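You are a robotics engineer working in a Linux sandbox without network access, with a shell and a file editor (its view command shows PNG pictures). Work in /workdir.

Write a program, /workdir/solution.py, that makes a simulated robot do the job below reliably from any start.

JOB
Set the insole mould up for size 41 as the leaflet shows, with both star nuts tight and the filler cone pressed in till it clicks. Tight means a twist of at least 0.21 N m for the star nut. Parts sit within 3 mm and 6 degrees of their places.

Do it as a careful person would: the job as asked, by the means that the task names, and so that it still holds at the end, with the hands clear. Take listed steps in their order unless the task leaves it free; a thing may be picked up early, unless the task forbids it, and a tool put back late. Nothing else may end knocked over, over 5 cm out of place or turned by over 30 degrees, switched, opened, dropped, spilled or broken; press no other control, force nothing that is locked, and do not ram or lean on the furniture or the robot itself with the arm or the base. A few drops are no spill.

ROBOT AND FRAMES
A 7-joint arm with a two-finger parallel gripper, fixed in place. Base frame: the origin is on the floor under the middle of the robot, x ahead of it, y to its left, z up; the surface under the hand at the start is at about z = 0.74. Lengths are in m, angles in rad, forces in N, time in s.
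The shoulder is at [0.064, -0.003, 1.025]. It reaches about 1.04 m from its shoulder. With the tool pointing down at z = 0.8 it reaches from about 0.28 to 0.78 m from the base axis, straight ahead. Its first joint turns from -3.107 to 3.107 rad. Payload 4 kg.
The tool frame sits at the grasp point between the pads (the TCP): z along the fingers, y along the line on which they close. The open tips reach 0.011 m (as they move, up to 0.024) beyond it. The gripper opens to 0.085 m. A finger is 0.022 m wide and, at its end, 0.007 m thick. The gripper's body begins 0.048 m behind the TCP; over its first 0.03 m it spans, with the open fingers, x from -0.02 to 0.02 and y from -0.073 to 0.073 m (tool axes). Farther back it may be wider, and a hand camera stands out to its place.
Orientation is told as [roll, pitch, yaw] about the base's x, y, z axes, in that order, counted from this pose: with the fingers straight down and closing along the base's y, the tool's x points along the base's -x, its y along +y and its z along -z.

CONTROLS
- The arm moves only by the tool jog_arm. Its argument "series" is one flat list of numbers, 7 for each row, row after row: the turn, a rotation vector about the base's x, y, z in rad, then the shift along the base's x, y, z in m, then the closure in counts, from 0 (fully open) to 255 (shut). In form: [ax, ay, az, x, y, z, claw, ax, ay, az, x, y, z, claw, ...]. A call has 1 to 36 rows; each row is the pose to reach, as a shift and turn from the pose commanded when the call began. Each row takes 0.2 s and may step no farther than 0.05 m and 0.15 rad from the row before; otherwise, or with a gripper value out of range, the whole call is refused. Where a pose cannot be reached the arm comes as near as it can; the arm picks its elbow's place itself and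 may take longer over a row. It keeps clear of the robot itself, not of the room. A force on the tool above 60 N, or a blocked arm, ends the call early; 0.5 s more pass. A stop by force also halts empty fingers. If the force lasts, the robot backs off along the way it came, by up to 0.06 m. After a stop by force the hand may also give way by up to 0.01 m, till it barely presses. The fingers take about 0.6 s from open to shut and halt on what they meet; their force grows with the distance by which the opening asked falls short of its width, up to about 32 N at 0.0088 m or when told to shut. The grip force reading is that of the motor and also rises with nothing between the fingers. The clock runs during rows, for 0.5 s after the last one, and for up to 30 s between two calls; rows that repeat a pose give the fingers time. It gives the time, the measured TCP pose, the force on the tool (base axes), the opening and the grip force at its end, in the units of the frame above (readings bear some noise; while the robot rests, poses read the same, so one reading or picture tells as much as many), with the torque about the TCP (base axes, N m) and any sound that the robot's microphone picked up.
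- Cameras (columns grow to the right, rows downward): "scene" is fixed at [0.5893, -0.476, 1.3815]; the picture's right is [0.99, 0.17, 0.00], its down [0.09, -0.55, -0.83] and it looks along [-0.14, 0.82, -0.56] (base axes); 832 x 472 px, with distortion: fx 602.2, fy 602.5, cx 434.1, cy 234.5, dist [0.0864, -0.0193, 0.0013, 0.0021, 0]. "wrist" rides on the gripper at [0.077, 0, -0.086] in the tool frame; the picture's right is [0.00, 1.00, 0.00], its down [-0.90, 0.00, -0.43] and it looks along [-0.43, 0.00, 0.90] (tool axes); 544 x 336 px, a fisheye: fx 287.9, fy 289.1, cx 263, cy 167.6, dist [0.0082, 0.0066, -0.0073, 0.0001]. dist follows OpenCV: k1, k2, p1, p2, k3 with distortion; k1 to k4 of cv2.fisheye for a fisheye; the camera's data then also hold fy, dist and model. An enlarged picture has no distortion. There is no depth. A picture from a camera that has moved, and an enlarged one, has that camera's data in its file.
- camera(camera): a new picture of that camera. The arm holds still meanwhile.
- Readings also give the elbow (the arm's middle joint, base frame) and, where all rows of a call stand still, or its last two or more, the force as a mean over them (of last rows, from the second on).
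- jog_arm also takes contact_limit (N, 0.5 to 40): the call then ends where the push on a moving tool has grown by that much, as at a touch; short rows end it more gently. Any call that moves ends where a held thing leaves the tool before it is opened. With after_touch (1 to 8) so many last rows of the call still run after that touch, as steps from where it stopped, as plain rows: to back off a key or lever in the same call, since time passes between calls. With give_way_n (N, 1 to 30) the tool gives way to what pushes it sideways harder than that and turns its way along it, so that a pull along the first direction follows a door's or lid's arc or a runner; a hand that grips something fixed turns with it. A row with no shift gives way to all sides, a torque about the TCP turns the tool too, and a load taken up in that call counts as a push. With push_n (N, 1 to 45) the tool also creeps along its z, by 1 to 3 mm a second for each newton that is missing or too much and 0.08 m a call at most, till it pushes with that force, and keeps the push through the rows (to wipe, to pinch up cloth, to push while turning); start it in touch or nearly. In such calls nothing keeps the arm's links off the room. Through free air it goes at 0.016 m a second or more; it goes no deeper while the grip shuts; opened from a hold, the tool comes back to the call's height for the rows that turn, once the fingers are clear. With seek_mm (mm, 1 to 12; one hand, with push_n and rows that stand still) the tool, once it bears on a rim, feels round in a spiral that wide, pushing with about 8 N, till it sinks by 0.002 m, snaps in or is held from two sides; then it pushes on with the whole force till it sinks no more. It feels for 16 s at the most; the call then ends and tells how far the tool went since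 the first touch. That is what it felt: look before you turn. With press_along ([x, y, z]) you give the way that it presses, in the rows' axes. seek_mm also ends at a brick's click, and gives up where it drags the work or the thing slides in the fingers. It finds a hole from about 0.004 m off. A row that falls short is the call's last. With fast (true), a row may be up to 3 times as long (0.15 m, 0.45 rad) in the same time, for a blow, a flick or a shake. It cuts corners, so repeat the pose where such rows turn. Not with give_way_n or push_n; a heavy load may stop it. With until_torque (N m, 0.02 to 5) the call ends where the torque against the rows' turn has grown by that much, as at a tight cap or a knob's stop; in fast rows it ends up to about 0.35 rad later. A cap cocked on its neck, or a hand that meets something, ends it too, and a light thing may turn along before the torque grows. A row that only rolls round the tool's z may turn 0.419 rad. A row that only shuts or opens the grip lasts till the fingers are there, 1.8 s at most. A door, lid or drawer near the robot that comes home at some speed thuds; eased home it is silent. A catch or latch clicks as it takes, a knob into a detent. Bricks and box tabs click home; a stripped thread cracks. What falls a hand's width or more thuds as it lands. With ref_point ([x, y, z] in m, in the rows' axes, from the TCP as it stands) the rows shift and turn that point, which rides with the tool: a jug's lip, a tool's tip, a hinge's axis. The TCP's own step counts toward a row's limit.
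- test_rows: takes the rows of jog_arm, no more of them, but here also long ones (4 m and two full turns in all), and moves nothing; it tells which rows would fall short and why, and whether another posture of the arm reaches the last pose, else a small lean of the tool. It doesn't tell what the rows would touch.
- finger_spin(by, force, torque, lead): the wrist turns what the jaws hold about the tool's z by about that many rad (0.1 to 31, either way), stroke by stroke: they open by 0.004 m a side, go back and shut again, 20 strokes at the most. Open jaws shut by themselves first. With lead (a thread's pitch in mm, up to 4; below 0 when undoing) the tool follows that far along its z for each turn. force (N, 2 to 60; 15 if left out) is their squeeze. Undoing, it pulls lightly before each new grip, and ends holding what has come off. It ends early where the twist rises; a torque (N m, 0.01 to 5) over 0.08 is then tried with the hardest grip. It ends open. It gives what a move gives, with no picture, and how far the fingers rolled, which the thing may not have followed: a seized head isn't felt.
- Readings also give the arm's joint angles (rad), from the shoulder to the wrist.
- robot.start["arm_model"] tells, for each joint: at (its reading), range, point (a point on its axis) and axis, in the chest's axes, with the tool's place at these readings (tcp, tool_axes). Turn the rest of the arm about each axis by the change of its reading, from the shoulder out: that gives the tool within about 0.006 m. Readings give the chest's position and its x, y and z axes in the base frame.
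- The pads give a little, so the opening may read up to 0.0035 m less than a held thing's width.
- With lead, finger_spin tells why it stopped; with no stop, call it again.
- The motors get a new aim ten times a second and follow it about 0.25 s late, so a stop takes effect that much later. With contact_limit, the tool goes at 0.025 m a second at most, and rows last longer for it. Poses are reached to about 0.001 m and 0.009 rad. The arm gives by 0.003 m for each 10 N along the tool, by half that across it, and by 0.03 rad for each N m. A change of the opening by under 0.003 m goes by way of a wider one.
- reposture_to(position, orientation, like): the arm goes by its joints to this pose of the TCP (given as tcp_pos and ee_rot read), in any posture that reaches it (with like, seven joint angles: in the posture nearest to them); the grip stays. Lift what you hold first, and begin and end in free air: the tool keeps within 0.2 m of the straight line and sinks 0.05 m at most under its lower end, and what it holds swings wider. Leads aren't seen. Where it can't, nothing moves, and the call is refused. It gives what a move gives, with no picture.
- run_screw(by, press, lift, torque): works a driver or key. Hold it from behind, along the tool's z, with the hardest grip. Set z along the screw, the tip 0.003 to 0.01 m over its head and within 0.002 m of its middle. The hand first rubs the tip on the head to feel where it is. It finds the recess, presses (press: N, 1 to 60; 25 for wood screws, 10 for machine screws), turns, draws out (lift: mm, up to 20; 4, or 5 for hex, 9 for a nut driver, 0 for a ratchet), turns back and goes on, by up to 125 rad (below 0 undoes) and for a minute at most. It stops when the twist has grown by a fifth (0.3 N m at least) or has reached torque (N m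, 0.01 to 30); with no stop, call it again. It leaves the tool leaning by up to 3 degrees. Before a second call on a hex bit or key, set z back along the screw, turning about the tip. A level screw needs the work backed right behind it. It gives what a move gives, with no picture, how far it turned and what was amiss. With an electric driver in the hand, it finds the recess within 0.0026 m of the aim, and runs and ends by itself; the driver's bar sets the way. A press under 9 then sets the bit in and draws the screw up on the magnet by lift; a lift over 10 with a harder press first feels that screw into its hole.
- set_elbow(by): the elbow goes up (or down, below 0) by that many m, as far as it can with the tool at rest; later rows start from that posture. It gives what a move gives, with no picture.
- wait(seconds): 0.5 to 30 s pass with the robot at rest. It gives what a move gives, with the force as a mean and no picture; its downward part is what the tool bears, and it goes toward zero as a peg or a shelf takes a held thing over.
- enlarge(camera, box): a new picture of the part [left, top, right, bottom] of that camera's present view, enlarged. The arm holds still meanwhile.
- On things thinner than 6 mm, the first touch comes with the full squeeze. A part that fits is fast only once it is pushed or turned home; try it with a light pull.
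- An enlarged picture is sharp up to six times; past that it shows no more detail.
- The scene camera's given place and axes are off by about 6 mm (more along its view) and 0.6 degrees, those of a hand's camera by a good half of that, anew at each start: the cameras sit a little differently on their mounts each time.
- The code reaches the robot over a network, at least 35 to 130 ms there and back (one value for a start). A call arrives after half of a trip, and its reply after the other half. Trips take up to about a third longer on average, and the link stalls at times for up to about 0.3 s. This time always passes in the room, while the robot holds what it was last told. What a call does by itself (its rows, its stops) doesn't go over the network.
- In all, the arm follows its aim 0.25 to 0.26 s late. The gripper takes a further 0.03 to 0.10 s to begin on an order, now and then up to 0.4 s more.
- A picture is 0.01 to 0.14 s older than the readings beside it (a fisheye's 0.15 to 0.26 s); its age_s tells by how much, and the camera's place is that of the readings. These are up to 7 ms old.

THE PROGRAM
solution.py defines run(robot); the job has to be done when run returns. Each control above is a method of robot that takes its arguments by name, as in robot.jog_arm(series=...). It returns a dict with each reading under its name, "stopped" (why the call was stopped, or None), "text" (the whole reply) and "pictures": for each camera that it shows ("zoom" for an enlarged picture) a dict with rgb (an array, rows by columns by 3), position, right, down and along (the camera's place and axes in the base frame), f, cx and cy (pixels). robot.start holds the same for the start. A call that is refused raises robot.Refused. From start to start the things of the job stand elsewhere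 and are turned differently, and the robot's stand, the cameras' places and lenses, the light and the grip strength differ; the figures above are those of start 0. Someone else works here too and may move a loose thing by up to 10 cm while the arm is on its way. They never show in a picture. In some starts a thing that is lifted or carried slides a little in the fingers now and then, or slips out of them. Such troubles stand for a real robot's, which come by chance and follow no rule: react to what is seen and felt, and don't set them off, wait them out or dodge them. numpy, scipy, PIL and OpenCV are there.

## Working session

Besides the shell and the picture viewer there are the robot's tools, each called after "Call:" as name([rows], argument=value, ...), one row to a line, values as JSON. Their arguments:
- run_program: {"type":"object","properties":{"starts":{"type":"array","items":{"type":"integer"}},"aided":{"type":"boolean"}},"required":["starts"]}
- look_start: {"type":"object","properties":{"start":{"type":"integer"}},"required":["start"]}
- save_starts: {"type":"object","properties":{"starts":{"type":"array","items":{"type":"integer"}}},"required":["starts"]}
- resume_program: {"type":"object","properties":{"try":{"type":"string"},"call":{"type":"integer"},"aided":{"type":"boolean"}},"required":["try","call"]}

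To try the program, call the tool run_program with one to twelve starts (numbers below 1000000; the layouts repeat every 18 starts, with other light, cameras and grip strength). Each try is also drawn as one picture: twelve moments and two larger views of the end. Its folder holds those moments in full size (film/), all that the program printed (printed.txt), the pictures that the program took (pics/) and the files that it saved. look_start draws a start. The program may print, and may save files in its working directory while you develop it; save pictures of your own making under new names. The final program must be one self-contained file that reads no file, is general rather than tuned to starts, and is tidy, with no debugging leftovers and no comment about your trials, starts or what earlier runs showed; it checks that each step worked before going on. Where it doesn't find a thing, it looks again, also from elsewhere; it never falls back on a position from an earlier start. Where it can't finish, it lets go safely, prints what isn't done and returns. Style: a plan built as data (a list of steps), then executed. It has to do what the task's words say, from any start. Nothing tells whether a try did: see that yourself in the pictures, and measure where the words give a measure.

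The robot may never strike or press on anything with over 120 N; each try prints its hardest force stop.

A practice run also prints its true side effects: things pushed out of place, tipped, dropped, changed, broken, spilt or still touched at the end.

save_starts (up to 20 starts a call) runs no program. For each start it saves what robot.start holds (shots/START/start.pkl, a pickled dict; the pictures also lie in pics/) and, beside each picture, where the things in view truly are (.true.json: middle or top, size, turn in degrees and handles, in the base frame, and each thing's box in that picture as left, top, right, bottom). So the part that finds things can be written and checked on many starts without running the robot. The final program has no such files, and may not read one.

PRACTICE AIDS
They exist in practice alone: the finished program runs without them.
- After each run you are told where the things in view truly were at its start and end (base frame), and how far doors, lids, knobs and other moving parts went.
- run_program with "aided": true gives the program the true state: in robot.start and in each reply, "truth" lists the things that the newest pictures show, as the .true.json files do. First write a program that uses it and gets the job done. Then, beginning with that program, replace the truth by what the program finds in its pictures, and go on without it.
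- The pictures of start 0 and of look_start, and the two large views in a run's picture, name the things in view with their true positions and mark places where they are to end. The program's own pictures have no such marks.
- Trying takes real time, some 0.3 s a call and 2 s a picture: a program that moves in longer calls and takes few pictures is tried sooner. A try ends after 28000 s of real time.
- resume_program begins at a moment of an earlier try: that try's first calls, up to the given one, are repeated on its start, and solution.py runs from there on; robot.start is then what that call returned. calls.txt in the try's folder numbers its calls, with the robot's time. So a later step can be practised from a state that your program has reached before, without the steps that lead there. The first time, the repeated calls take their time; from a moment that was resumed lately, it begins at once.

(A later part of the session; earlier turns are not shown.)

```bash
cd /workdir; sed -n 1000,1420p solution.py
```

```text
    cell = 3 * MM if kind is PLATE else 5 * MM
    charts = {z: Chart(views, BENCH_MIDDLE + Z * (BENCH_Z + z * MM), 0.62 if kind is PLATE else 0.74, cell, hiding)
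              for _, z, _, _ in PATTERNS[kind]}
    tests = [(charts[z], charts[z].share(colour), at_height(np.array(points) * MM, 0), weights)
             for colour, z, points, weights in PATTERNS[kind]]
    yaws = np.arange(0, 360, 3) * DEG if kind in (LEAFLET, MOULD) else np.arange(0, 180, 6 if kind is PLATE else 3) * DEG
    best, best_yaw = -np.inf, 0
    for yaw in yaws:
        scores = sum(chart.sweep(itertools.repeat(image), points @ turn(Z * yaw).T, weights, 0.52)
                     for chart, image, points, weights in tests)
        best, best_yaw = np.maximum(scores, best), np.where(scores > best, yaw, best_yaw)
    return [flat_pose(*place[:2], BENCH_Z, best_yaw[index]) for _, place, index in tests[0][0].peaks(best, 40 * MM)[:keep]]


def find_fixture(kind, views, hiding=()):
    """The large thing of that kind, fitted to the views; None if it does not show."""
    stance = LEAFLET_STANCE if kind is LEAFLET else np.eye(4)
    results = []
    for rank, frame in enumerate(search_pattern(kind, views, hiding)):
        for flip in (0, np.pi)[:1 if kind is LEAFLET else 2]:
            start = frame @ flat_pose(0, 0, 0, flip) @ stance
            found, support = fit(kind, start, views, RESTING, np.array([14, 10, 6, 4]) * MM, hiding=hiding, slop=2 * MM)
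            results.append((support * 0.85 ** rank, found))
    quality, frame = max(results, key=lambda result: result[0], default=(0, None))
    return Thing(kind, frame) if quality > 0.4 else None


def colour_spots(kind, chart):
    """Places where a patch of a small part's colour and size lies on the work top, the likeliest first."""
    reach = round((kind.radius + 14 * MM) / chart.cell)
    distance = np.hypot(*np.mgrid[-reach:reach + 1, -reach:reach + 1]) * chart.cell
    disc, ring = (np.float32(mask / mask.sum()) for mask in
                  (distance < 0.5 * kind.radius, (distance > kind.radius + 5 * MM) & (distance < reach * chart.cell)))
    patch = np.where(chart.weight > 0.05, (chart.share(kind.colour or STEEL) + 1) / 2, 0)
    scores = (cv2.filter2D(patch, -1, disc) - cv2.filter2D(patch, -1, ring)) * (0.3 + 0.7 * ramp(cv2.filter2D(chart.work_top, -1, ring), 0.2, 0.7))
    return [(score, place) for score, place, _ in chart.peaks(scores, 22 * MM) if score > 0.15]




# ---------------------------------------------------------------- what stands where

NEAR, AROUND, WIDE = 2, 9, 30  # mm of room to the sides


class Relief:
    """A map of how high the things on the bench stand, with a wall where the work space ends."""
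    CORNER, CELLS = np.array([-0.4, -0.5]), 1600

    def __init__(self, things, shoulder):
        self.heights = np.full((self.CELLS, self.CELLS), BENCH_Z + 0.16, np.float32)
        cv2.circle(self.heights, self.cells(shoulder).tolist(), 900, BENCH_Z, -1)
        for thing in things:
            cells = self.cells(thing.skin)
            (left, top), (right, bottom) = cells.min(0), cells.max(0) + 1
            patch = np.zeros((bottom - top, right - left), np.float32)
            for height, polygon in self.layers(thing):
                cv2.fillPoly(patch, [polygon - cells.min(0)], float(height))
            self.heights[top:bottom, left:right] = np.maximum(self.heights[top:bottom, left:right], patch)
        self.grown = {0: self.heights}

    def cells(self, points):
        return np.clip(np.int32(np.round((points[..., :2] - self.CORNER) / MM)), 0, self.CELLS - 1)

    def layers(self, thing):
        """Heights and outlines that draw the thing, each over the ones before."""
        layers = []
        for solid in thing.kind.solids:
            skin = carry(thing.frame, solid.skin)
            levels = np.linspace(skin[:, 2].min(), skin[:, 2].max(), 2 + int(np.ptp(skin[:, 2]) / (8 * MM)))
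            layers += [(high, cv2.convexHull(self.cells(skin[skin[:, 2] >= low]))) for low, high in zip(levels, levels[1:])]
        yield from sorted(layers, key=lambda layer: layer[0])
        if thing.kind.hollow:
            yield BENCH_Z + CAVITY_FLOOR * MM, self.cells(carry(thing.frame, thing.kind.hollow.rings[1]))
        for shape, floor in thing.kind.holes:
            rim = carry(thing.frame, at_height(outline(*shape, step=2)[0], floor) * MM)
            yield rim[:, 2].mean(), self.cells(rim)

    def under(self, points, room=0):
        """The height of the highest thing within that room (mm) of each point; of the lowest, if it is below 0."""
        if room not in self.grown:
            shape = cv2.getStructuringElement(cv2.MORPH_RECT if room == WIDE else cv2.MORPH_ELLIPSE, (2 * abs(room) + 1,) * 2)
            self.grown[room] = (cv2.dilate if room > 0 else cv2.erode)(self.heights, shape)
        cells = self.cells(points)
        return self.grown[room][cells[..., 1], cells[..., 0]]

    def gap(self, points, room):
        return points[..., 2] - self.under(points, room)

    def shows(self, points, eye):
        """Which of the points the eye sees over the things."""
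        rays = points[:, None] + unit(eye - points)[:, None] * np.arange(0, 60, 3)[:, None] * MM
        return self.gap(rays, 0).min(1) > -MM

    def clears(self, tool, opening, under=0.0, aside=NEAR):
        """Whether the hand keeps clear of everything in that pose, with that much room for its tips."""
        points, room = hand_skin(round(opening / MM))
        points = carry(tool, points)
        gaps = np.where(room > 5 * MM, self.gap(points, AROUND), self.gap(points, aside))
        return bool((gaps > np.maximum(room, under)).all())

    def tipped(self, frame):
        """The pose into which the plate tips when it is let down on the things from a level one."""
        spots = np.mgrid[-142:143:4, -66:67:4, 1:2].reshape(3, -1).T * (MM, MM, 1) @ frame[:3, :3].T
        heights = self.under(frame[:3, 3] + spots, NEAR)
        *slope, height = linprog(Z, -spots, -heights, bounds=(None, None)).x
        rotation = turn_onto(Z, np.r_[np.negative(slope), 1]) @ frame[:3, :3]
        return pose((*frame[:2, 3], height), rotation) @ pose(PLATE.height(frame) * Z)

    def levels(self, centre, half):
        """The heights of the surfaces round a place on which a part could lie."""
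        (left, top), (right, bottom) = self.cells(centre[:2] - half), self.cells(centre[:2] + half)
        heights, areas = np.unique(np.round(self.heights[top:bottom, left:right], 3), return_counts=True)
        return [float(height) for height in heights[(areas > 80) & (heights < BENCH_Z + 45 * MM)]] or [BENCH_Z]


class Bench:
    """All that is known to be on the bench."""

    def __init__(self, shoulder):
        self.shoulder, self.things = shoulder, []
        self.chart = self.green = self.edge = None

    def map_out(self, views):
        """Note where the green top shows, and the outline of the part of it that is within reach."""
        self.chart = Chart(views, BENCH_MIDDLE + BENCH_Z * Z, 0.56, 4 * MM)
        self.green = ndimage.binary_opening(self.chart.share(BENCH_GREEN) > 0.3, iterations=2)
        points = self.chart.points[self.green][:, :2]
        points = points[np.linalg.norm(points - self.shoulder[:2], axis=1) < 0.84]
        self.edge = points[ConvexHull(points).vertices]

    def inland(self, points):
        """How far inside that outline the points lie."""
        return depth_inside(points.reshape(-1, 3)[:, :2], self.edge).reshape(points.shape[:-1])

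    def bears(self, kind, place):
        """Whether a part could lie there. One with a telling colour gets the benefit of the doubt."""
        return self.inland(place) > (-15 if kind in DRAB else -50) * MM

    def all(self, *kinds):
        return [thing for thing in self.things if thing.kind in kinds]

    @property
    def mould(self):
        return self.all(MOULD)[0]

    @property
    def seated(self):
        return [thing for thing in self.things if thing.seat is not None]

    @property
    def loose(self):
        return [thing for thing in self.things if thing.seat is None and thing.kind not in FIXTURES]

    def move_mould(self, frame):
        self.mould.frame = frame
        for thing in self.seated:
            thing.frame = frame @ thing.seat

    def relief(self, without=None):
        return Relief([thing for thing in self.things if thing is not without], self.shoulder)

    def ground(self, without=None):
        """The relief of the large things alone, on which the small ones may lie."""
        plates = [plate for plate in self.all(PLATE) if plate is not without and (plate.seen or plate.seat is not None)]
        return Relief(self.all(*FIXTURES) + plates, self.shoulder)

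    def free_spot(self, part):
        """A place on the bare bench with room for the hand: in easy reach, away from the edge and near the part."""
        points = self.chart.points
        away, radius = (np.linalg.norm((points - point)[..., :2], axis=2) for point in (part.position, self.shoulder))
        bare = (self.green | (away < 25 * MM)) & (self.relief(part).under(points) < BENCH_Z + MM)
        room = ndimage.distance_transform_edt(bare) * self.chart.cell
        merit = (6 * np.minimum(room, 75 * MM) + 2 * np.minimum(self.inland(points), 0.14)
                 - 2 * np.maximum(abs(radius - 0.52) - 0.08, 0) - 0.15 * away)
        return points[np.unravel_index(merit.argmax(), merit.shape)] * (1, 1, 0) + BENCH_Z * Z


# ---------------------------------------------------------------- planning a grip

PAD_HALF = 11 * MM
PITCHES = np.array([-52, -45, -37, -30, -25, -20, -15, -10, -5, 0, 5, 10, 15, 20, 25, 30, 37, 45, 52]) * DEG
DEPTHS = np.array([2.7, 4, 5, 6, 7, 8.5, 10, 12, 15, 19, 24]) * MM
OVER_FLOOR = np.array([0.5, 1.6]) * MM  # heights of the tips' lowest corner in the deepest grips
SLIDES = np.array([0, -5, 5, -8, 8]) * MM
GAP_TO_LEAVE = 6 * MM
HOVER = 9 * MM
BACK_OFF = 35 * MM
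MOST_LEAN = 60 * DEG


@dataclass
class Room:
    """The space that the finger tips keep under them and (in mm) aside, and how much wider they open."""
    under: float
    aside: int
    gap: float
    cost: float


ROOMS = (Room(1.4 * MM, NEAR, 13 * MM, 0), Room(0, NEAR, 7 * MM, 2.5), Room(0, 0, 5 * MM, 5))


@dataclass
class Move:
    """How to take a part from where it lies to a goal."""
    cost: float
    width: float
    opening: float
    grip: np.ndarray  # the part's pose in the tool frame
    goal: np.ndarray


def backed(tool, distance=BACK_OFF):
    return tool @ pose(-distance * Z)


def contact_patch(solid, across):
    """The width between pads that close along a line, and points midway between where they meet the solid."""
    along = solid.skin @ across
    first = X if abs(across[2]) > 0.5 else cross(across, Z)
    basis = np.array([first, cross(first, across)])
    side = min((solid.skin[along < along.min() + 0.1 * MM], solid.skin[along > along.max() - 0.1 * MM]), key=len) @ basis.T
    steps = [np.linspace(low, high, 1 + round((high - low) / MM)) for low, high in zip(side.min(0), side.max(0))]
    points = np.array(list(itertools.product(*steps))) @ basis + across * (along.min() + along.max()) / 2
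    return np.ptp(along), points[solid.distance(points) < 0.3 * MM]


def grips(part):
    """Ways to take hold of the part as it lies, each as a cost, a width and the tool's pose."""
    down, floor = -part.frame[2, :3], part.kind.height(part.frame)
    for across in part.kind.grips:
        if abs(across @ down) > 0.5:
            continue
        width, patch = contact_patch(part.kind.solids[0], across)
        middle = patch.mean(0)
        straight = Z * np.sign(down[2]) if abs(down[2]) > 0.9 else unit(down - (down @ across) * across)
        for pitch, slide in itertools.product(PITCHES, SLIDES):
            axis = turn(across * pitch) @ straight
            side = cross(across, axis)
            sideways, deep = (patch - middle) @ side - slide, (patch - middle) @ axis
            corner = (middle + slide * side + deep.min() * axis) @ down + PAD_HALF * abs(side @ down)
            depths = np.r_[DEPTHS, (floor - corner - OVER_FLOOR) / (axis @ down)]
            for depth in depths[depths < np.ptp(deep) + 7 * MM]:
                tip = deep.min() + depth
                bites = np.minimum(tip - deep, PAD_HALF - abs(sideways))
                covered = patch[bites >= 0]
                if bites.max() < 2.5 * MM or length(np.ptp(covered, axis=0)) < 3.5 * MM:
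                    continue
                cost = 3 * MM / bites.max() + 3 * MM / length(np.ptp(covered, axis=0)) + abs(slide) / (60 * MM) - depth
                position = middle + slide * side + (tip - tip_reach(width)) * axis
                for way in (1, -1):
                    yield cost, width, part.frame @ pose(position, np.c_[way * side, way * across, axis])


def rough_grips(part, outward):
    """Like grips, but from above and along any line, so that the part may turn as the fingers shut."""
    for lean, yaw in itertools.product(np.array([0, 15, 30]) * DEG, np.arange(0, 360, 7.5) * DEG):
        rotation = turn(lean * cross(outward, Z)) @ hand_down(yaw)
        local = (part.skin - part.position) @ rotation
        for slide in np.arange(-16, 17, 2) * MM:
            slab = local[abs(local[:, 0] - slide) < PAD_HALF - 2 * MM]
            if len(slab) < 20 or np.ptp(slab[:, 1]) > 60 * MM:
                continue
            low, high = slab[:, 1].min(), slab[:, 1].max()
            left, right = slab[slab[:, 1] < low + 0.2 * MM], slab[slab[:, 1] > high - 0.2 * MM]
            widest, skew = max(left[:, 2].min(), right[:, 2].min()), length((left.mean(0) - right.mean(0))[::2])
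            for bite in DEPTHS[:6]:
                position = part.position + rotation @ (slide, (low + high) / 2, widest + bite - tip_reach(high - low))
                yield 5 * MM / bite + skew / (10 * MM) + abs(slide) / (40 * MM), high - low, pose(position, rotation)


def tip_corners(widths, gap):
    """For each width, the corners of the space that the finger tips sweep as they open by the gap."""
    corners = [(np.full_like(widths, x), way * (widths / 2 + out), tip_reach(widths))
               for x in (-PAD_HALF, PAD_HALF) for out in (0, gap / 2 + 7 * MM) for way in (1, -1)]
    return np.array(corners).transpose(2, 0, 1)


class Planner:
    """Picks grips that keep the hand within reach and clear of the things on the bench."""

    def __init__(self, relief, reach, tool):
        self.relief, self.reach, self.tool = relief, reach, tool

    def rate(self, tools, widths, room):
        """The cost of each pose of the hand as it opens; infinite where it is plainly impossible."""
        lean, spare = np.arccos(np.clip(-tools[:, 2, 2], -1, 1)), self.reach.spare(tools)
        points = tip_corners(widths, room.gap) @ tools[:, :3, :3].transpose(0, 2, 1) + tools[:, None, :3, 3]
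        near, around = (self.relief.gap(points, aside).min(1) for aside in (room.aside, AROUND))
        cost = 0.5 * (lean / (40 * DEG)) ** 2 + 0.2 * ramp(spare, 25 * MM, 0) + 0.1 * (around < 0)
        return np.where((lean < MOST_LEAN) & (spare > 0) & (near > room.under), cost, np.inf)

    def workable(self, tool, width, room, rise):
        hands = (tool, width), (tool, width + room.gap), (backed(tool), width + room.gap)
        return (min(map(self.reach.slack, (tool, shifted(tool, rise * Z), backed(tool, 15 * MM)))) > 0
                and all(self.relief.clears(*hand, room.under, room.aside) for hand in hands))

    def move_with(self, room, part, options, goals, rise):
        costs, widths, picks = map(np.array, zip(*options))
        costs += room.cost + self.rate(picks, widths, room) - 0.01 * picks[:, :3, 0] @ self.tool[:3, 0]
        for miss in part.misses:
            costs += 0.3 * ramp((picks[:, :3, :3] * miss).sum((1, 2)), 2.6, 3)
        costs, widths, picks = (array[np.isfinite(costs)] for array in (costs, widths, picks))

        @lru_cache(maxsize=None)
        def can_take(index):
            hand = carry(backed(picks[index], -2 * MM), hand_skin(round(widths[index] / MM) + 4)[0])
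            return self.workable(picks[index], widths[index], room, 15 * MM) and part.distance(hand).min() > 0

        motions, leaving = [goal @ inverse(part.frame) for _, goal in goals], replace(room, gap=GAP_TO_LEAVE)
        totals = np.array([costs + cost + self.rate(motion @ picks, widths, leaving) - 0.01 * motion[0, 0]
                           for (cost, _), motion in zip(goals, motions)])
        for flat in np.argsort(totals, axis=None)[:np.isfinite(totals).sum()]:
            choice, index = np.unravel_index(flat, totals.shape)
            if can_take(index) and self.workable(motions[choice] @ picks[index], widths[index], leaving, rise):
                return Move(totals[choice, index], widths[index], widths[index] + room.gap,
                            inverse(picks[index]) @ part.frame, goals[choice][1])
        return None

    def move(self, part, options, goals, rise=HOVER):
        """The best of the grips that works where the part lies and at one of the goals (cost, pose), or None.

        At the goal the hand must also reach that much higher.
        """
        options = list(options)
        moves = (self.move_with(room, part, options, goals, rise) for room in ROOMS if options and goals)
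        return next(filter(None, moves), None)


def stagings(part, spot, inward):
    """Poses (with costs) in which to put a part down at a spot, the cheaper the nearer they leave it to upright."""
    kind, down = part.kind, -part.frame[2, :3]
    if kind.two_sided and down[2] > 0:
        rests = [rest * (1, 1, -1) for rest, _ in kind.rests]
    else:
        rests = [rest for rest, _ in kind.rests]
    upright, goals = rests[0], []
    for rest in rests:
        tilt = angle_between(rest, upright)
        if tilt > angle_between(down, upright) + 0.3 or (rest is upright and not kind.steady):
            continue
        for lean in {0, kind.steady / 2, kind.steady} if rest is upright and angle_between(down, rest) > 1 else {0}:
            held_down = turn(unit(cross(rest, down)) * lean) @ rest
            rotation = turn_onto(part.frame[:3, :3] @ held_down, -Z) @ part.frame[:3, :3]
            for yaw in np.arange(0, 360, 30) * DEG:
                turned = turn(Z * yaw) @ rotation
                facing = np.sin(tilt) * (1 - turned @ -upright @ inward) * (not kind.two_sided)
                goals.append((2 * tilt + lean + 0.4 * facing, pose(spot + kind.height(turned) * Z, turned)))
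    return goals


def shunts(part, spot):
    """Poses (with costs) in which to put a part down at a spot, lying as it does now."""
    rotations = [turn(Z * yaw * DEG) @ part.frame[:3, :3] for yaw in range(0, 360, 30)]
    return [(0, pose(spot + part.kind.height(rotation) * Z, rotation)) for rotation in rotations]


# ---------------------------------------------------------------- getting about

SIGHT = unit(np.array([-0.25, 0, 1]))  # from the camera to what it looks at, in the tool's axes
HEADROOM = 15 * MM


class Pilot:
    """Takes the hand, and what it holds, over the things on the bench."""

    def __init__(self, arm, reach, bench, camera):
        self.arm, self.reach, self.bench, self.camera = arm, reach, bench, camera
        self.held, self.move = None, None

    def check_hold(self):
        """Make sure that the part is still between the fingers."""
        if self.held is None:
            return
        part, part.frame = self.held, self.arm.tool @ self.move.grip
        if self.arm.width < self.move.width / 2:
            self.held, part.seen = None, False
            part.frame = shifted(part.frame, Z * (self.bench.ground(part).under(part.position) + 10 * MM - part.position[2]))
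            raise Setback(f"the {part.kind.name} left the fingers")

    def expect(self, arrived, trouble):
        self.check_hold()
        if not arrived:
            raise Setback(trouble)

    def feel_to(self, target, rest=2):
        arrived = self.arm.straight(target, 10 * MM, rest, contact_limit=6)
        self.expect(arrived or length(self.arm.position - target[:3, 3]) < 1.5 * MM, "the hand met something on its way")

    def travel(self, target, descend=True):
        """Up, across and, by feel, down to the target."""
        arm, relief = self.arm, self.bench.relief(self.held)
        points = hand_skin(round(arm.width / MM))[0]
        if self.held:
            points = np.vstack([points, carry(self.move.grip, self.held.kind.skin)])
        path = [arm.aim] + self.reach.arc(arm.aim, target, (30 if self.held else 42) * MM)
        cruise = HEADROOM + max(step[2, 3] - relief.gap(carry(step, points), WIDE).min() for step in path)
        path = [self.reach.drawn_in(shifted(step, max(cruise - step[2, 3], 0) * Z)) for step in path]
        arrived = arm.follow(line(arm.aim, path[0], 20 * MM) + path[1:], rest=2)
        self.expect(arrived, "the arm was stopped on its way")
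        if descend and length(path[-1][:3, 3] - target[:3, 3]) > MM / 10:
            self.feel_to(target)

    def go_and_look(self, point, distance, rolls=range(30, 331, 30)):
        """Bring the camera to that distance from a point, at the handiest of these rolls (degrees)."""
        relief, azimuth, now = self.bench.relief(self.held), self.reach.azimuth(point), self.reach.split(self.arm.aim)[3]
        skin, options = hand_skin(round(self.arm.width / MM))[0], []
        for roll, lean in itertools.product(np.array(rolls) * DEG, np.array([0, 12, 24, 36]) * DEG):
            rotation = self.reach.join(azimuth, 0, 0, roll, 0, -lean)[:3, :3]
            tool = pose(point - rotation @ (distance * SIGHT + self.camera.offset[:3, 3]), rotation)
            if self.reach.slack(tool) > 0.1 and relief.gap(carry(tool, skin), WIDE).min() > HEADROOM:
                options.append((lean + 0.1 * abs(roll - now) + 0.05 * abs(roll - np.pi), tool))
        if options:
            self.travel(min(options, key=lambda option: option[0])[1])
        return bool(options)


# ---------------------------------------------------------------- looking for things

SURVEY_AZIMUTHS = (8, 30, 52, 74, 96)
```

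```bash
cd /workdir; sed -n 1420,1760p solution.py
```

```text
SURVEY_AZIMUTHS = (8, 30, 52, 74, 96)
CALIBRATION_LOOKS = ((320, 0.32, 0), (265, 0.15, -45), (210, 0.32, 0), (150, 0.15, 45), (95, 0.32, 0), (40, 0.15, 0))
COLOURED = (HEEL, ARCH, PLUG, BALL, TOE, CONE, NUT, NUT)
FINE = np.array([3, 2, 1, 1]) * MM
COARSE = np.r_[6 * MM, 4 * MM, FINE]
LOOSELY = np.array([8 * MM, 8 * MM, 8 * MM, 15 * DEG, 15 * DEG, 15 * DEG])
TILTS = [np.eye(3)] + [turn(25 * DEG * level(angle * DEG)) for angle in range(0, 360, 60)]
FAINT_MATCH, GOOD_MATCH, SURE_MATCH, PLAIN_MATCH = 0.22, 0.45, 0.7, 0.8
PIN_MATCH = 0.55, 0.62  # the least that will do for want of a telling colour, and what ends the search


@dataclass
class Match:
    """A pose of a part, how well its outline suits the views, and its rank when lettering and holes count too."""
    quality: float
    rank: float
    frame: np.ndarray


NO_MATCH = Match(0, 0, np.eye(4))


def match(part, frame, views, play, ground, trust):
    kind, reaches = part.kind, FINE if play is RESTING else COARSE
    frame = right_way_round(kind, frame, views, part.frame)
    frame, support = fit(kind, frame, views, play, reaches, ground=None if kind is PLATE else ground)
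    frame = right_way_round(kind, frame, views, part.frame)
    colour, sign = (np.mean([test(kind, frame, view) for view in views]) for test in (colour_match, sign_match))
    sunk = 0 if kind is PLATE else -ground.gap(carry(frame, kind.skin), -3).min()
    quality = trust * support * (0.3 + 0.7 * colour) * (1 - 0.6 * ramp(sunk, 2 * MM, 5 * MM))
    return Match(quality, quality * (0.7 + 0.3 * sign), frame)


def recognise(part, views, place, half, bench):
    """The best match for a part within half of a place. With several views it may lie at any slant."""
    kind, matches, view, ground = part.kind, [], views[0], bench.ground(part)
    for floor in ground.levels(place, half + kind.radius):
        spot = place if kind is PLATE else view.on_level(view.project(place), floor + 10 * MM)
        for frame in search_shape(kind, view, list(stances(kind, spot, floor)), half):
            foot = carry(frame, kind.skin * (1 if kind is PLATE else 0.3))
            borne = abs(ground.under(foot).max() - floor) < 2 * MM
            matches.append(match(part, frame, views, RESTING, ground, 0.7 + 0.3 * borne))
    if kind is PLATE:
        for frame in search_shape(kind, view, list(map(bench.relief(part).tipped, stances(kind, place, 0))), half):
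            matches.append(match(part, frame, views, RESTING, ground, 0.92))
    matches.sort(key=lambda found: -found.rank)
    if len(views) > 1 and (matches[0].quality < PLAIN_MATCH or kind is PLATE):
        for found, tilt in itertools.product(matches[:4], TILTS[:1] if kind is PLATE else TILTS):
            matches.append(match(part, pose(found.frame[:3, 3], tilt @ found.frame[:3, :3]), views, LOOSELY, ground, 0.92))
    rivals = [thing for thing in bench.things
              if thing is not part and (thing.kind is kind or (kind is PIN and thing.kind not in FIXTURES))]
    matches = [found for found in matches if bench.bears(kind, found.frame[:3, 3])
               and all(rival.distance(found.frame[None, :3, 3]) > 2 * MM for rival in rivals)]
    return max(matches, key=lambda found: found.rank, default=NO_MATCH)


class Finder:
    """Keeps the knowledge of the bench up to date."""

    def __init__(self, pilot):
        self.pilot, self.arm, self.reach = pilot, pilot.arm, pilot.reach
        self.bench, self.camera = pilot.bench, pilot.camera

    def overview(self):
        """Pictures of the whole bench from high up."""
        views = []
        for azimuth in SURVEY_AZIMUTHS:
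            tool = self.reach.join(azimuth * DEG - 0.12, 0.52, 1.03, 270 * DEG, 0.25, -0.1)
            if self.bench.things:
                self.pilot.travel(tool)
            else:
                if not views:
                    self.arm.reposture(tool, self.reach.joints(tool))
                self.arm.follow(self.reach.arc(self.arm.aim, tool, 42 * MM), rest=3)
            views.append(self.camera.whole())
        return views

    def note_fixtures(self, views, *kinds):
        for kind in kinds:
            others = [thing for thing in self.bench.things if thing.kind is not kind]
            self.bench.things = others + list(filter(None, [find_fixture(kind, views, others)]))

    def survey(self):
        """Find the mould, calibrate the camera on it and take stock of everything else."""
        views = self.overview()
        self.camera.mount.balance(views)
        self.bench.things = []
        self.note_fixtures(views, LEAFLET, MOULD)
        if not self.bench.all(MOULD):
            raise Setback("the mould is not in sight")
        self.calibrate()
        self.note_fixtures(views, LEAFLET, PARTS_BOARD, LID_BOARD)
        self.sort_out(views)
        self.take_stock(self.bench.loose)

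    def calibrate(self):
        """Measure the mould and the camera's true place on the hand together, from all round."""
        mould, views = self.bench.mould, []
        for roll, distance, along in CALIBRATION_LOOKS:
            point = carry(mould.frame, np.array([along, 0, MOULD_TOP]) * MM)
            if self.pilot.go_and_look(point, distance, (roll, roll - 15, roll + 15)):
                views.append(self.camera.close_up(point, distance / 2))
        if len(views) < 3:
            raise Setback("the mould is out of reach")
        mould.frame, support = fit(MOULD, mould.frame, views, RESTING, np.r_[12 * MM, 8 * MM, COARSE, MM], calibrate=True)
        if support < GOOD_MATCH:
            raise Setback("the mould does not look as it should")

    def spots(self, kind, views):
        """Places where a part of that kind seems to lie, the likeliest first."""
        leaflet, mould = self.bench.all(LEAFLET), self.bench.all(MOULD)
        if kind is PLATE:
            return [frame[:3, 3] + 40 * MM * Z for frame in search_pattern(PLATE, views, leaflet + mould)]
        chart = Chart(views, BENCH_MIDDLE + Z * (BENCH_Z + 16 * MM), 0.56, 2.5 * MM, leaflet + mould * (kind in DRAB))
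        return [place for _, place in colour_spots(kind, chart)]

    def board_places(self, kind):
        """Where the parts board keeps things of that kind, whichever way round it lies."""
        return [carry(board.frame, np.array([way * x, way * y, 28]) * MM) for board in self.bench.all(PARTS_BOARD)
                for way in (1, -1) for other, (x, y) in BOARD_PLACES if other is kind]

    def unclaimed(self, places, kind, part=None):
        """The places on the bench that lie off all other parts that could be taken for one of that kind."""
        others = [thing for thing in self.bench.things if thing is not part
                  and (thing.kind is kind or (kind in DRAB and thing.kind in DRAB))]
        claims = [(thing.position, 50 * MM if thing.kind is PLATE else 28 * MM) for thing in others]
        return [place for place in places if self.bench.bears(kind, place)
                and all(length((place - centre)[:2]) > radius for centre, radius in claims)]

    def sort_out(self, views):
        """Note roughly where each part is."""
        bench = self.bench
        bench.map_out(views)
        for kind in (PLATE, *COLOURED, PIN, PIN, SPARE_PLUG):
            places = self.unclaimed(self.spots(kind, views) if kind.colour else self.board_places(kind), kind)
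            if places:
                bench.things.append(Thing(kind, pose(places[0])))
            for board in bench.all(PARTS_BOARD) * (kind is PLUG and bool(places)):
                if carry(inverse(board.frame), places[0])[1] > 0:
                    board.frame = board.frame @ flat_pose(0, 0, 0, np.pi)

    def look_at(self, kind, place, half, **where_from):
        """A close look at a place in a list, which is empty if the camera cannot get there."""
        if not self.pilot.go_and_look(place, 0.3 if kind is PLATE else 0.21, **where_from):
            return []
        return [self.camera.close_up(place, half + 1.2 * kind.radius)]

    def examine(self, part, place, half, all_round):
        """The best match for the part round a place, looked at from more sides if asked or in doubt."""
        kind, views = part.kind, self.look_at(part.kind, place, half)
        found = recognise(part, views, place, half, self.bench) if views else NO_MATCH
        doubtful = found.quality < SURE_MATCH or (kind.sign and found.frame[2, 2] < 0.9)
        if found.quality > FAINT_MATCH and (all_round or doubtful):
            half = 15 * MM + min(length((found.frame[:3, 3] - place)[:2]), 20 * MM)
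            place, roll = found.frame[:3, 3], self.reach.split(self.arm.aim)[3] / DEG
            for swing in sorted((120, 240), key=lambda swing: abs((roll + swing) % 360 - roll)):
                views += self.look_at(kind, place, half, rolls=(roll + swing + np.array([0, -25, 25])) % 360)
            found = recognise(part, views, place, half, self.bench)
        return found

    def leads(self, part):
        """Places to look for a part and how widely, from where it was last known to be to anywhere on the bench."""
        kind, last, near, far = part.kind, part.position, 28 * MM, 70 * MM
        yield last, near
        if self.pilot.go_and_look(last, 0.33):
            nearby = [place for place in self.spots(kind, [self.camera.whole()]) if length(place - last) < 0.25]
            yield from ((place, near) for place in self.unclaimed(nearby, kind, part)[:3])
        yield last, far
        places = self.spots(kind, self.overview())[:8] + self.board_places(kind)
        yield from ((place, near) for place in self.unclaimed(places, kind, part))
        ring = [last + 1.6 * far * level(angle * DEG) for angle in range(0, 360, 60)]
        yield from ((place, far) for place in ring if self.bench.inland(place) > -far / 2)

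    def locate(self, part, all_round=True):
        """Follow the leads until the part is found."""
        self.arm.open_to(FULL_OPENING)
        best, (least, enough) = NO_MATCH, PIN_MATCH if part.kind is PIN else (GOOD_MATCH, GOOD_MATCH)
        for place, half in self.leads(part):
            best = max(best, self.examine(part, place, half, all_round), key=lambda found: found.quality)
            if best.quality > enough:
                break
        if best.quality < least:
            raise Setback(f"the {part.kind.name} is not in sight")
        part.frame, part.seen = part.kind.trued(best.frame), True

    def take_stock(self, parts):
        """Note where each of these parts lies. One that does not turn up is searched for again when it is needed."""
        for part in sorted(parts, key=lambda part: self.reach.azimuth(part.position)):
            part.seen = False
            with contextlib.suppress(Setback):
                self.locate(part, all_round=part.kind is PLATE)

    def track_down(self, part):
        """Locate a part and, if it has strayed, the ones round it that it may have knocked."""
        former = part.position
        self.locate(part)
        if length((part.position - former)[:2]) > 15 * MM:
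            self.take_stock([other for other in self.bench.loose
                             if other is not part and other.seen and length(other.position - part.position) < 0.1])

    def close_up(self, part):
        return self.camera.close_up(part.position, 1.2 * part.kind.radius + 8 * MM)

    def confirm(self, part):
        """Look at the part once more from here; tells whether it still lies as it was found."""
        ground = None if part.kind is PLATE else self.bench.ground()
        frame, support = fit(part.kind, part.frame, [self.close_up(part)], RESTING, np.r_[4 * MM, FINE], ground=ground)
        if support < (0.35 if part.kind is PLATE else 0.55):
            return False
        part.frame = frame
        return True

    def fit_base(self, base, views, play, reaches):
        """Fit the mould, or the plate on it, to what shows of it between the parts."""
        parts = [thing for thing in (*self.bench.seated, self.pilot.held) if thing and thing.kind is not PLATE]
        return fit(base.kind, base.frame, views, play, reaches, hiding=parts)

    def mould_is_in_place(self):
        """Whether the mould is where it was, as seen from here."""
        mould = self.bench.mould
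        frame, support = self.fit_base(mould, [self.camera.whole()], RESTING, FINE)
        motion = frame @ inverse(mould.frame)
        return support > 0.5 and length(carry(motion, self.arm.position) - self.arm.position) < 2.5 * MM

    def refind_mould(self):
        """Measure the mould anew, wherever it has got to."""
        mould = self.bench.mould
        for _ in range(2):
            views = [self.camera.close_up(mould.position, 0.16) for roll in (270, 90)
                     if self.pilot.go_and_look(mould.position, 0.3, (roll, roll - 40, roll + 40))]
            frame, support = self.fit_base(mould, views, RESTING, np.r_[10 * MM, COARSE]) if views else (None, 0)
            if support > 0.6:
                if np.linalg.norm(carry(frame, MOULD.skin) - mould.skin, axis=1).max() > 1.2 * MM:
                    self.bench.move_mould(frame)
                return
            found = find_fixture(MOULD, self.overview(), self.bench.all(LEAFLET))
            if found:
                turned = found.frame[:3, 0] @ mould.frame[:3, 0] < 0
                self.bench.move_mould(found.frame @ flat_pose(0, 0, 0, np.pi * turned))
        raise Setback("the mould is not in sight")

    def sits(self, part, view):
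        """Whether the view shows the part where it is thought to be in the mould; if so, its pose is refined."""
        kind = part.kind
        floor = BENCH_Z + {PIN: MOULD_TOP, CONE: PLATE_TOP}.get(kind, CAVITY_FLOOR) * MM
        hiding = [thing for thing in self.bench.seated if thing is not part and thing.kind is not PLATE
                  and length(thing.position - view.eye) < length(part.position - view.eye)]
        frame, support = fit(kind, part.frame, [view], RESTING, FINE, floor=floor, hiding=hiding)
        if (support < (0.4 if kind is PLATE else 0.7) or length(frame[:3, 3] - part.position) > 1.6 * MM
                or (kind.period >= 180 and length(rotvec(frame @ inverse(part.frame))) > 4 * DEG)
                or (kind is PLUG and sign_match(kind, frame, view) < 0.45)):
            return False
        part.frame = frame
        return True


# ---------------------------------------------------------------- handling the parts

TIGHT = 0.3  # N m, with a margin over the 0.21 that is asked for
THREAD_PITCH = 1.25  # mm
HOME = 2.5 * MM  # a part that comes this near to the depth of its seat is in
EASY_GRIP = 1.5  # a dearer grip than this is a reason to put the part down and take it anew
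FIRM = np.array([3 * MM, 0.3 * MM, 0, 0, 0, 1 * DEG])  # play in the fingers, in the tool's axes
SLIDING = np.array([4 * MM, 0.3 * MM, 4 * MM, 0.5 * DEG, 8 * DEG, 1 * DEG])
SLIGHT = np.array([1.5 * MM, 1.5 * MM, 0, 0, 0, 0])


@dataclass
class Seat:
    """A part's place in the mould, in mm."""
    kind: Kind
    spot: tuple
    height: float  # of the part's middle when it is home
    depth: float  # how far it goes in from where it first meets the rim
    base: Kind = MOULD  # what it goes into

    @property
    def home(self):
        return pose(np.array([*self.spot, self.height]) * MM)


class Worker:
    """The steps of the job."""

    def __init__(self, robot):
        self.robot, self.arm, self.reach = robot, Arm(robot), Reach(robot.start)
        self.bench, self.camera = Bench(self.reach.shoulder), HandCamera(robot, self.arm)
        self.pilot = Pilot(self.arm, self.reach, self.bench, self.camera)
        self.finder = Finder(self.pilot)
        self.origin = None  # where the held part was taken from
        self.vacated = []  # seats whose cores were set aside to make room

    def survey(self):
        self.finder.survey()

    def seated_part(self, seat):
        return next((part for part in self.bench.seated if part.kind is seat.kind
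                     and length((part.seat - seat.home)[:2, 3]) < 10 * MM), None)

    def loose_part(self, seat):
        """A part for the seat that is not yet in place, found afresh if need be."""
        if not any(part.kind is seat.kind for part in self.bench.loose):
            self.bench.things.append(Thing(seat.kind, pose(BENCH_MIDDLE + BENCH_Z * Z)))
        place = carry(self.bench.mould.frame, seat.home[:3, 3])
        part = min((part for part in self.bench.loose if part.kind is seat.kind), key=lambda part: length(part.position - place))
        if not part.seen:
            self.finder.track_down(part)
        return part

    def is_home(self, part, seat):
        """Whether a part that was just looked at from all round is in its seat."""
        if length(carry(self.bench.mould.frame, seat.home[:3, 3]) - part.position) > 8 * MM:
            return False
        self.finder.refind_mould()
        miss = inverse(self.bench.mould.frame @ seat.home) @ part.frame
        lean = angle_between(miss[:3, 2] * (np.sign(miss[2, 2]) if part.kind.two_sided else 1), Z)
        swing = min(length(rotvec(miss @ turned)) for turned in part.kind.symmetries) * (part.kind.period >= 180)
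        return length(miss[:2, 3]) < 2.5 * MM and abs(miss[2, 3]) < 1.8 * MM and max(lean, swing) < 5 * DEG

    def choose_move(self, part, seat, may_stage):
        """A move into the mould if there is a good one, else one to a better place or None; also tells which."""
        kind, planner = part.kind, Planner(self.bench.relief(part), self.reach, self.arm.aim)
        homes = [(0, self.bench.mould.frame @ seat.home @ turned) for turned in kind.symmetries]

        def way_home(thing):
            return planner.move(thing, grips(thing), homes, seat.depth * MM + HOVER)

        direct = way_home(part)
        if direct and (direct.cost < EASY_GRIP or not kind.steady or not may_stage):
            return direct, True
        spot = self.bench.free_spot(part)
        goals = stagings(part, spot, -level(self.reach.azimuth(spot)))
        if not kind.steady:
            goals = [(cost, goal) for cost, goal in goals if way_home(Thing(kind, goal))] or goals
        staged = planner.move(part, grips(part), goals)
        if direct:
            onward = staged and way_home(Thing(kind, staged.goal))
            if not onward or max(staged.cost, onward.cost) > direct.cost - 0.4:
                return direct, True
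        if not staged and len(part.misses) < 3:
            outward = level(self.reach.azimuth(part.position))
```

```bash
cd /workdir; sed -n 1760,2044p solution.py
```

```text
            outward = level(self.reach.azimuth(part.position))
            staged = planner.move(part, rough_grips(part, outward), shunts(part, spot))
        return staged, False

    def make_room(self, part):
        """Set aside the nearest small part that hems this one in."""
        part.seen, part.misses = False, ()
        gaps = {other: other.distance(part.skin).min() for other in self.bench.all(*COLOURED)
                if other is not part and other.position[2] < BENCH_Z + MOULD_TOP * MM}
        for other in sorted((other for other in gaps if gaps[other] < 20 * MM), key=gaps.get):
            planner = Planner(self.bench.relief(other), self.reach, self.arm.aim)
            move = planner.move(other, grips(other), shunts(other, self.bench.free_spot(other)))
            if move and self.pick(other, move):
                self.vacated += [seat for seat in CORES if self.seated_part(seat) is other]
                other.seat = None
                self.put_down(move.goal)
                return
        raise Setback(f"there is no way to grip the {part.kind.name}")

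    def pick(self, part, move):
        """Take the part; tells whether all went as planned, so that it is now in the fingers."""
        arm, pilot, planned = self.arm, self.pilot, part.frame
        arm.open_to(move.opening)
        part.seen, part.misses = False, (*part.misses, (planned @ inverse(move.grip))[:3, :3])
        pilot.travel(self.reach.drawn_in(backed(planned @ inverse(move.grip))))
        if not self.finder.confirm(part):
            return False
        if length(part.position - planned[:3, 3]) > 3 * MM or length(rotvec(part.frame @ inverse(planned))) > 6 * DEG:
            part.seen, part.misses = True, part.misses[:-1]
            return False
        tool = part.frame @ inverse(move.grip)
        pilot.feel_to(backed(tool, 15 * MM), rest=0)
        pilot.feel_to(tool)
        arm.settle(tool)
        move.grip = shifted(move.grip, (carry(inverse(arm.tool), part.position) - move.grip[:3, 3]) * (1, 0, 1))
        arm.grip(SHUT)
        if abs(arm.width - move.width + MM) > 3.5 * MM:
            self.let_go()
            return False
        pilot.held, pilot.move, self.origin, part.misses = part, move, part.frame, ()
        pilot.expect(arm.shift(15 * MM * Z, 5 * MM), f"the {part.kind.name} does not come away")
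        return True

    def measure_grip(self, view):
        """See how the part sits in the fingers. It is taken to have slid only if the picture says so plainly."""
        part, move, tool = self.pilot.held, self.pilot.move, self.arm.tool
        frame, support = fit(part.kind, part.frame, [view], FIRM, np.r_[4 * MM, FINE], tool[:3, :3])
        if support < 0.7 or length(frame[:3, 3] - part.position) > 1.5 * MM:
            pads = tool @ pose((tip_reach(move.width) - 5 * MM) * Z)
            starts = [pads @ pose(slide * MM * Z, turn(pitch * DEG * Y)) @ inverse(pads) @ part.frame
                      for slide in (0, 5, 10) for pitch in (0, -12, 12, -25, 25)]
            slid, better = max((fit(part.kind, start, [view], SLIDING, COARSE, tool[:3, :3]) for start in starts),
                               key=lambda result: result[1] - 10 * length(result[0][:3, 3] - frame[:3, 3]))
            if better > support + (0.2 if length(frame[:3, 3] - part.position) < 1.5 * MM else 0):
                frame, support = slid, better
        if support > 0.35:
            part.frame, move.grip = frame, inverse(tool) @ frame

    def over(self, goal, depth):
        """The tool's pose with the part just over where it will first touch on its way down to the goal."""
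        return shifted(goal, (depth + HOVER) * Z) @ inverse(self.pilot.move.grip)

    def hover(self, goal, depth, base=None):
        """Line the part up over the goal; gives the goal as the base shows it from close by."""
        part, move = self.pilot.held, self.pilot.move
        self.pilot.travel(self.over(goal, depth))
        view = self.finder.close_up(part)
        self.measure_grip(view)
        if base:
            frame, _ = self.finder.fit_base(base, [view], SLIGHT, np.array([2, 1.5, 1, 1]) * MM)
            spot = carry(frame @ inverse(self.bench.mould.frame), goal[:3, 3])
            goal = pose((*spot[:2], goal[2, 3]), goal[:3, :3])
            tool = goal @ inverse(move.grip)
            if self.reach.slack(tool) < -0.05 or not self.bench.relief(part).clears(tool, move.width, -1.5 * MM):
                raise Setback(f"the {part.kind.name} has slid too far in the fingers")
        foot = carry(move.grip @ inverse(goal), goal[:3, 3] - part.kind.height(goal) * Z)
        self.arm.settle(self.over(goal, depth), foot)
        self.pilot.check_hold()
        return goal

    def lower(self, goal, force):
        """Go down gently until the part bears; gives how far it is then above the goal."""
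        part = self.pilot.held
        self.arm.shift(min(goal[2, 3] - 3 * MM - part.position[2], -MM) * Z, 1.2 * MM, contact_limit=force)
        self.pilot.check_hold()
        return part.position[2] - goal[2, 3]

    def press(self, goal, depth):
        """Lower the part in stages, harder only once it is past the rim; gives how far it is then above the goal."""
        height = np.inf
        for force in (3, 3, 5, 8, 10):
            before, height = height, self.lower(goal, force)
            if height < 0.7 * MM or (before - height < 0.3 * MM and not 1.5 * MM < height < depth - 1.2 * MM):
                break
        return height

    def feel_for_way_in(self):
        self.arm.rows([[0] * 6 + [SHUT]] * 3, push_n=8, seek_mm=4, press_along=[0, 0, -1])
        self.arm.aim = self.arm.tool
        self.pilot.check_hold()

    def insert(self, seat):
        """Put the held part into its seat. If it catches on the rim, aim anew and then feel for the way in."""
        part, move, depth = self.pilot.held, self.pilot.move, seat.depth * MM
        home = inverse(self.bench.mould.frame) @ move.goal
        for attempt in range(3):
            self.pilot.travel(self.over(self.bench.mould.frame @ home, depth), descend=False)
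            if not self.finder.mould_is_in_place():
                self.finder.refind_mould()
            goal = self.hover(self.bench.mould.frame @ home, depth, self.bench.all(seat.base)[0])
            height = self.press(goal, depth)
            if height > HOME and attempt:
                self.feel_for_way_in()
                height = self.press(goal, depth)
            if height < HOME:
                return pose((*part.position[:2], goal[2, 3]), goal[:3, :3])
            if 0.7 * MM < height - depth < 6 * MM:
                move.grip = inverse(self.arm.tool) @ shifted(part.frame, (depth - height) * Z)
        raise Setback(f"the {part.kind.name} does not go in")

    def let_go(self):
        """Open a little and draw the fingers back."""
        self.pilot.held = None
        self.arm.open_to(min(self.arm.width + GAP_TO_LEAVE + MM, FULL_OPENING))
        self.arm.follow(line(self.arm.aim, backed(self.arm.aim, 15 * MM), 5 * MM)
                        + [self.reach.drawn_in(backed(self.arm.aim))], rest=2)

    def put_down(self, goal):
        depth = BOARD_HOLE_DEPTH * MM * (self.pilot.held.kind is PIN and abs(goal[2, 2]) > 0.9)
        self.hover(goal, depth)
        if not depth:
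            self.lower(shifted(goal, -5 * MM * Z), 2)
        elif self.press(goal, depth) > HOME:
            self.feel_for_way_in()
        self.let_go()

    def place(self, seat):
        """Bring a part to its seat, by way of the bench if it lies badly, and see that it sits there."""
        for attempt in range(8):
            part = self.loose_part(seat)
            if self.is_home(part, seat):
                break
            move, direct = self.choose_move(part, seat, attempt < 3)
            if not move:
                self.make_room(part)
            if not move or not self.pick(part, move):
                continue
            if not direct:
                self.put_down(move.goal)
                while self.vacated:
                    self.place(self.vacated.pop())
                continue
            part.frame = self.insert(seat)
            self.let_go()
            if self.finder.sits(part, self.finder.close_up(part)):
                break
        else:
            raise Setback(f"the {seat.kind.name} does not come to sit in its place")
        part.seat = inverse(self.bench.mould.frame) @ part.frame

    def check(self, *seats):
        """Look the mould over, and put back whatever has left its seat."""
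        for seat in sorted(seats, key=lambda seat: seat.spot):
            part = self.seated_part(seat)
            if part and not any(self.finder.sits(part, view) for view in self.finder.look_at(part.kind, part.position, 8 * MM)):
                part.seat, part.seen = None, False
            if self.seated_part(seat) is None:
                self.place(seat)

    def straddle(self, point, opening, swing=0.0):
        """Bring the finger tips down round a point, with the hand upright and free to swing either way."""
        relief, reach = self.bench.relief(), self.reach
        place = reach.azimuth(point), reach.radius(point), point[2] + tip_reach(opening)
        rolls = [roll for roll in np.arange(60, 301, 15) * DEG
                 if all(relief.clears(reach.join(*place[:2], place[2] + 20 * MM, roll + way * swing, 0, 0), opening) for way in (-1, 0, 1))]
        if not rolls:
            raise Setback("there is no room for the hand")
        tool = reach.join(*place, min(rolls, key=lambda roll: abs(roll - reach.split(self.arm.aim)[3])), 0, 0)
        self.arm.open_to(opening)
        self.pilot.travel(tool)
        self.arm.settle(tool)

    def tighten(self, seat):
        """Spin a nut down its stud until it is tight on the plate."""
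        arm, nut = self.arm, self.seated_part(seat)
        self.straddle(nut.position - 2 * MM * Z, 44 * MM, 60 * DEG)
        start = arm.position[2]
        arm.grip(SHUT)
        if not 25 * MM < arm.width < 34 * MM:
            raise Setback("the fingers did not close well on the star nut")
        arm.shift(-1.5 * MM * Z, 0.5 * MM, contact_limit=2)
        for _ in range(6):
            stopped = arm.note(self.robot.finger_spin(by=25, lead=THREAD_PITCH, torque=TIGHT))["stopped"]
            if stopped:
                break
        arm.aim, arm.claw = arm.tool, counts(arm.width)
        height = max(nut.position[2] + arm.position[2] - start, BENCH_Z + (PLATE_TOP + 9.5) * MM)
        self.let_go()
        nut.frame = pose((*nut.position[:2], BENCH_Z + (PLATE_TOP + 9.5) * MM))
        view = self.finder.close_up(nut)
        turned = search_shape(NUT, view, [nut.frame @ flat_pose(0, 0, 0, yaw * DEG) for yaw in range(0, 60, 6)], MM)[0]
        nut.frame = pose(nut.position, turned[:3, :3])
        is_down = self.finder.sits(nut, view)
        nut.frame[2, 3] = nut.frame[2, 3] if is_down else height
        nut.seat = inverse(self.bench.mould.frame) @ nut.frame
        if not is_down or "torque asked" not in (stopped or ""):
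            raise Setback("the star nut is not tight on the plate")

    def click(self, seat):
        """Press on the cone's rim with the finger tips, unless it has been heard to snap in and has stayed so."""
        for force in (6, 10, 15):
            if self.arm.latch == "snap":
                return
            self.straddle(self.seated_part(seat).position + 30 * MM * Z, 30 * MM)
            self.arm.shift(-12 * MM * Z, 1.2 * MM, contact_limit=force)
            self.arm.shift(20 * MM * Z, 5 * MM, rest=2)
        if self.arm.latch != "snap":
            raise Setback("the filler cone does not click")

    def free_hand(self):
        """After a setback: put back what is held, or else set it down where it is, and draw the fingers back."""
        if self.pilot.held:
            try:
                self.put_down(self.origin)
            except (Setback, self.robot.Refused):
                if self.pilot.held:
                    self.arm.shift(-0.3 * Z, 3 * MM, contact_limit=3)
        if self.arm.claw == SHUT:
            self.let_go()

    def withdraw(self):
        self.arm.straight(self.reach.drawn_in(shifted(self.arm.aim, max(0.93 - self.arm.position[2], 0.01) * Z)))


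# ---------------------------------------------------------------- the plan

ATTEMPTS = 6
CORES = [Seat(kind, spot, POCKET_FLOOR + 7, CAVITY_FLOOR - POCKET_FLOOR)
         for kind, spot in ((ARCH, ARCH_AT), (HEEL, HEEL_AT), (PLUG, PLUG_AT), (TOE, TOE_AT), (BALL, BALL_AT))]
PINS = [Seat(PIN, spot, 36.5, 15) for spot in PIN_HOLES]
NUTS = [Seat(NUT, spot, PLATE_TOP + 16.8, 7.7) for spot in STUDS]
LID = Seat(PLATE, (0, 0), MOULD_TOP + 20, 30)
FILLER = Seat(CONE, FILLER_HOLE, PLATE_TOP + 15.5, 9, base=PLATE)

PLAN = [
    ("find the mould and its parts", Worker.survey),
    ("put in the arch core", Worker.place, CORES[0]),
    ("put in the heel core", Worker.place, CORES[1]),
    ("put in the size 41 plug", Worker.place, CORES[2]),
    ("put in the toe core", Worker.place, CORES[3]),
    ("put in the ball core", Worker.place, CORES[4]),
    ("put in the first guide pin", Worker.place, PINS[0]),
    ("put in the second guide pin", Worker.place, PINS[1]),
    ("check the cores and pins", Worker.check, *CORES, *PINS),
    ("lay the clear plate on", Worker.place, LID),
    ("set the first star nut on its stud", Worker.place, NUTS[0]),
    ("tighten the first star nut", Worker.tighten, NUTS[0]),
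    ("set the second star nut on its stud", Worker.place, NUTS[1]),
    ("tighten the second star nut", Worker.tighten, NUTS[1]),
    ("set the filler cone in the plate", Worker.place, FILLER),
    ("press the filler cone till it clicks", Worker.click, FILLER),
]


def carry_out(worker, action, arguments):
    """Do one step, with new attempts after setbacks; tells whether it got done."""
    for _ in range(ATTEMPTS):
        try:
            action(worker, *arguments)
            return True
        except (Setback, worker.robot.Refused) as setback:
            print(f"setback: {setback}")
            worker.free_hand()
    return False


def run(robot):
    worker = Worker(robot)
    for number, (_, action, *arguments) in enumerate(PLAN):
        if not carry_out(worker, action, arguments):
            print("not done:", "; ".join(step[0] for step in PLAN[number:]))
            break
    else:
        print("done: the mould is set up for size 41")
    worker.withdraw()
```

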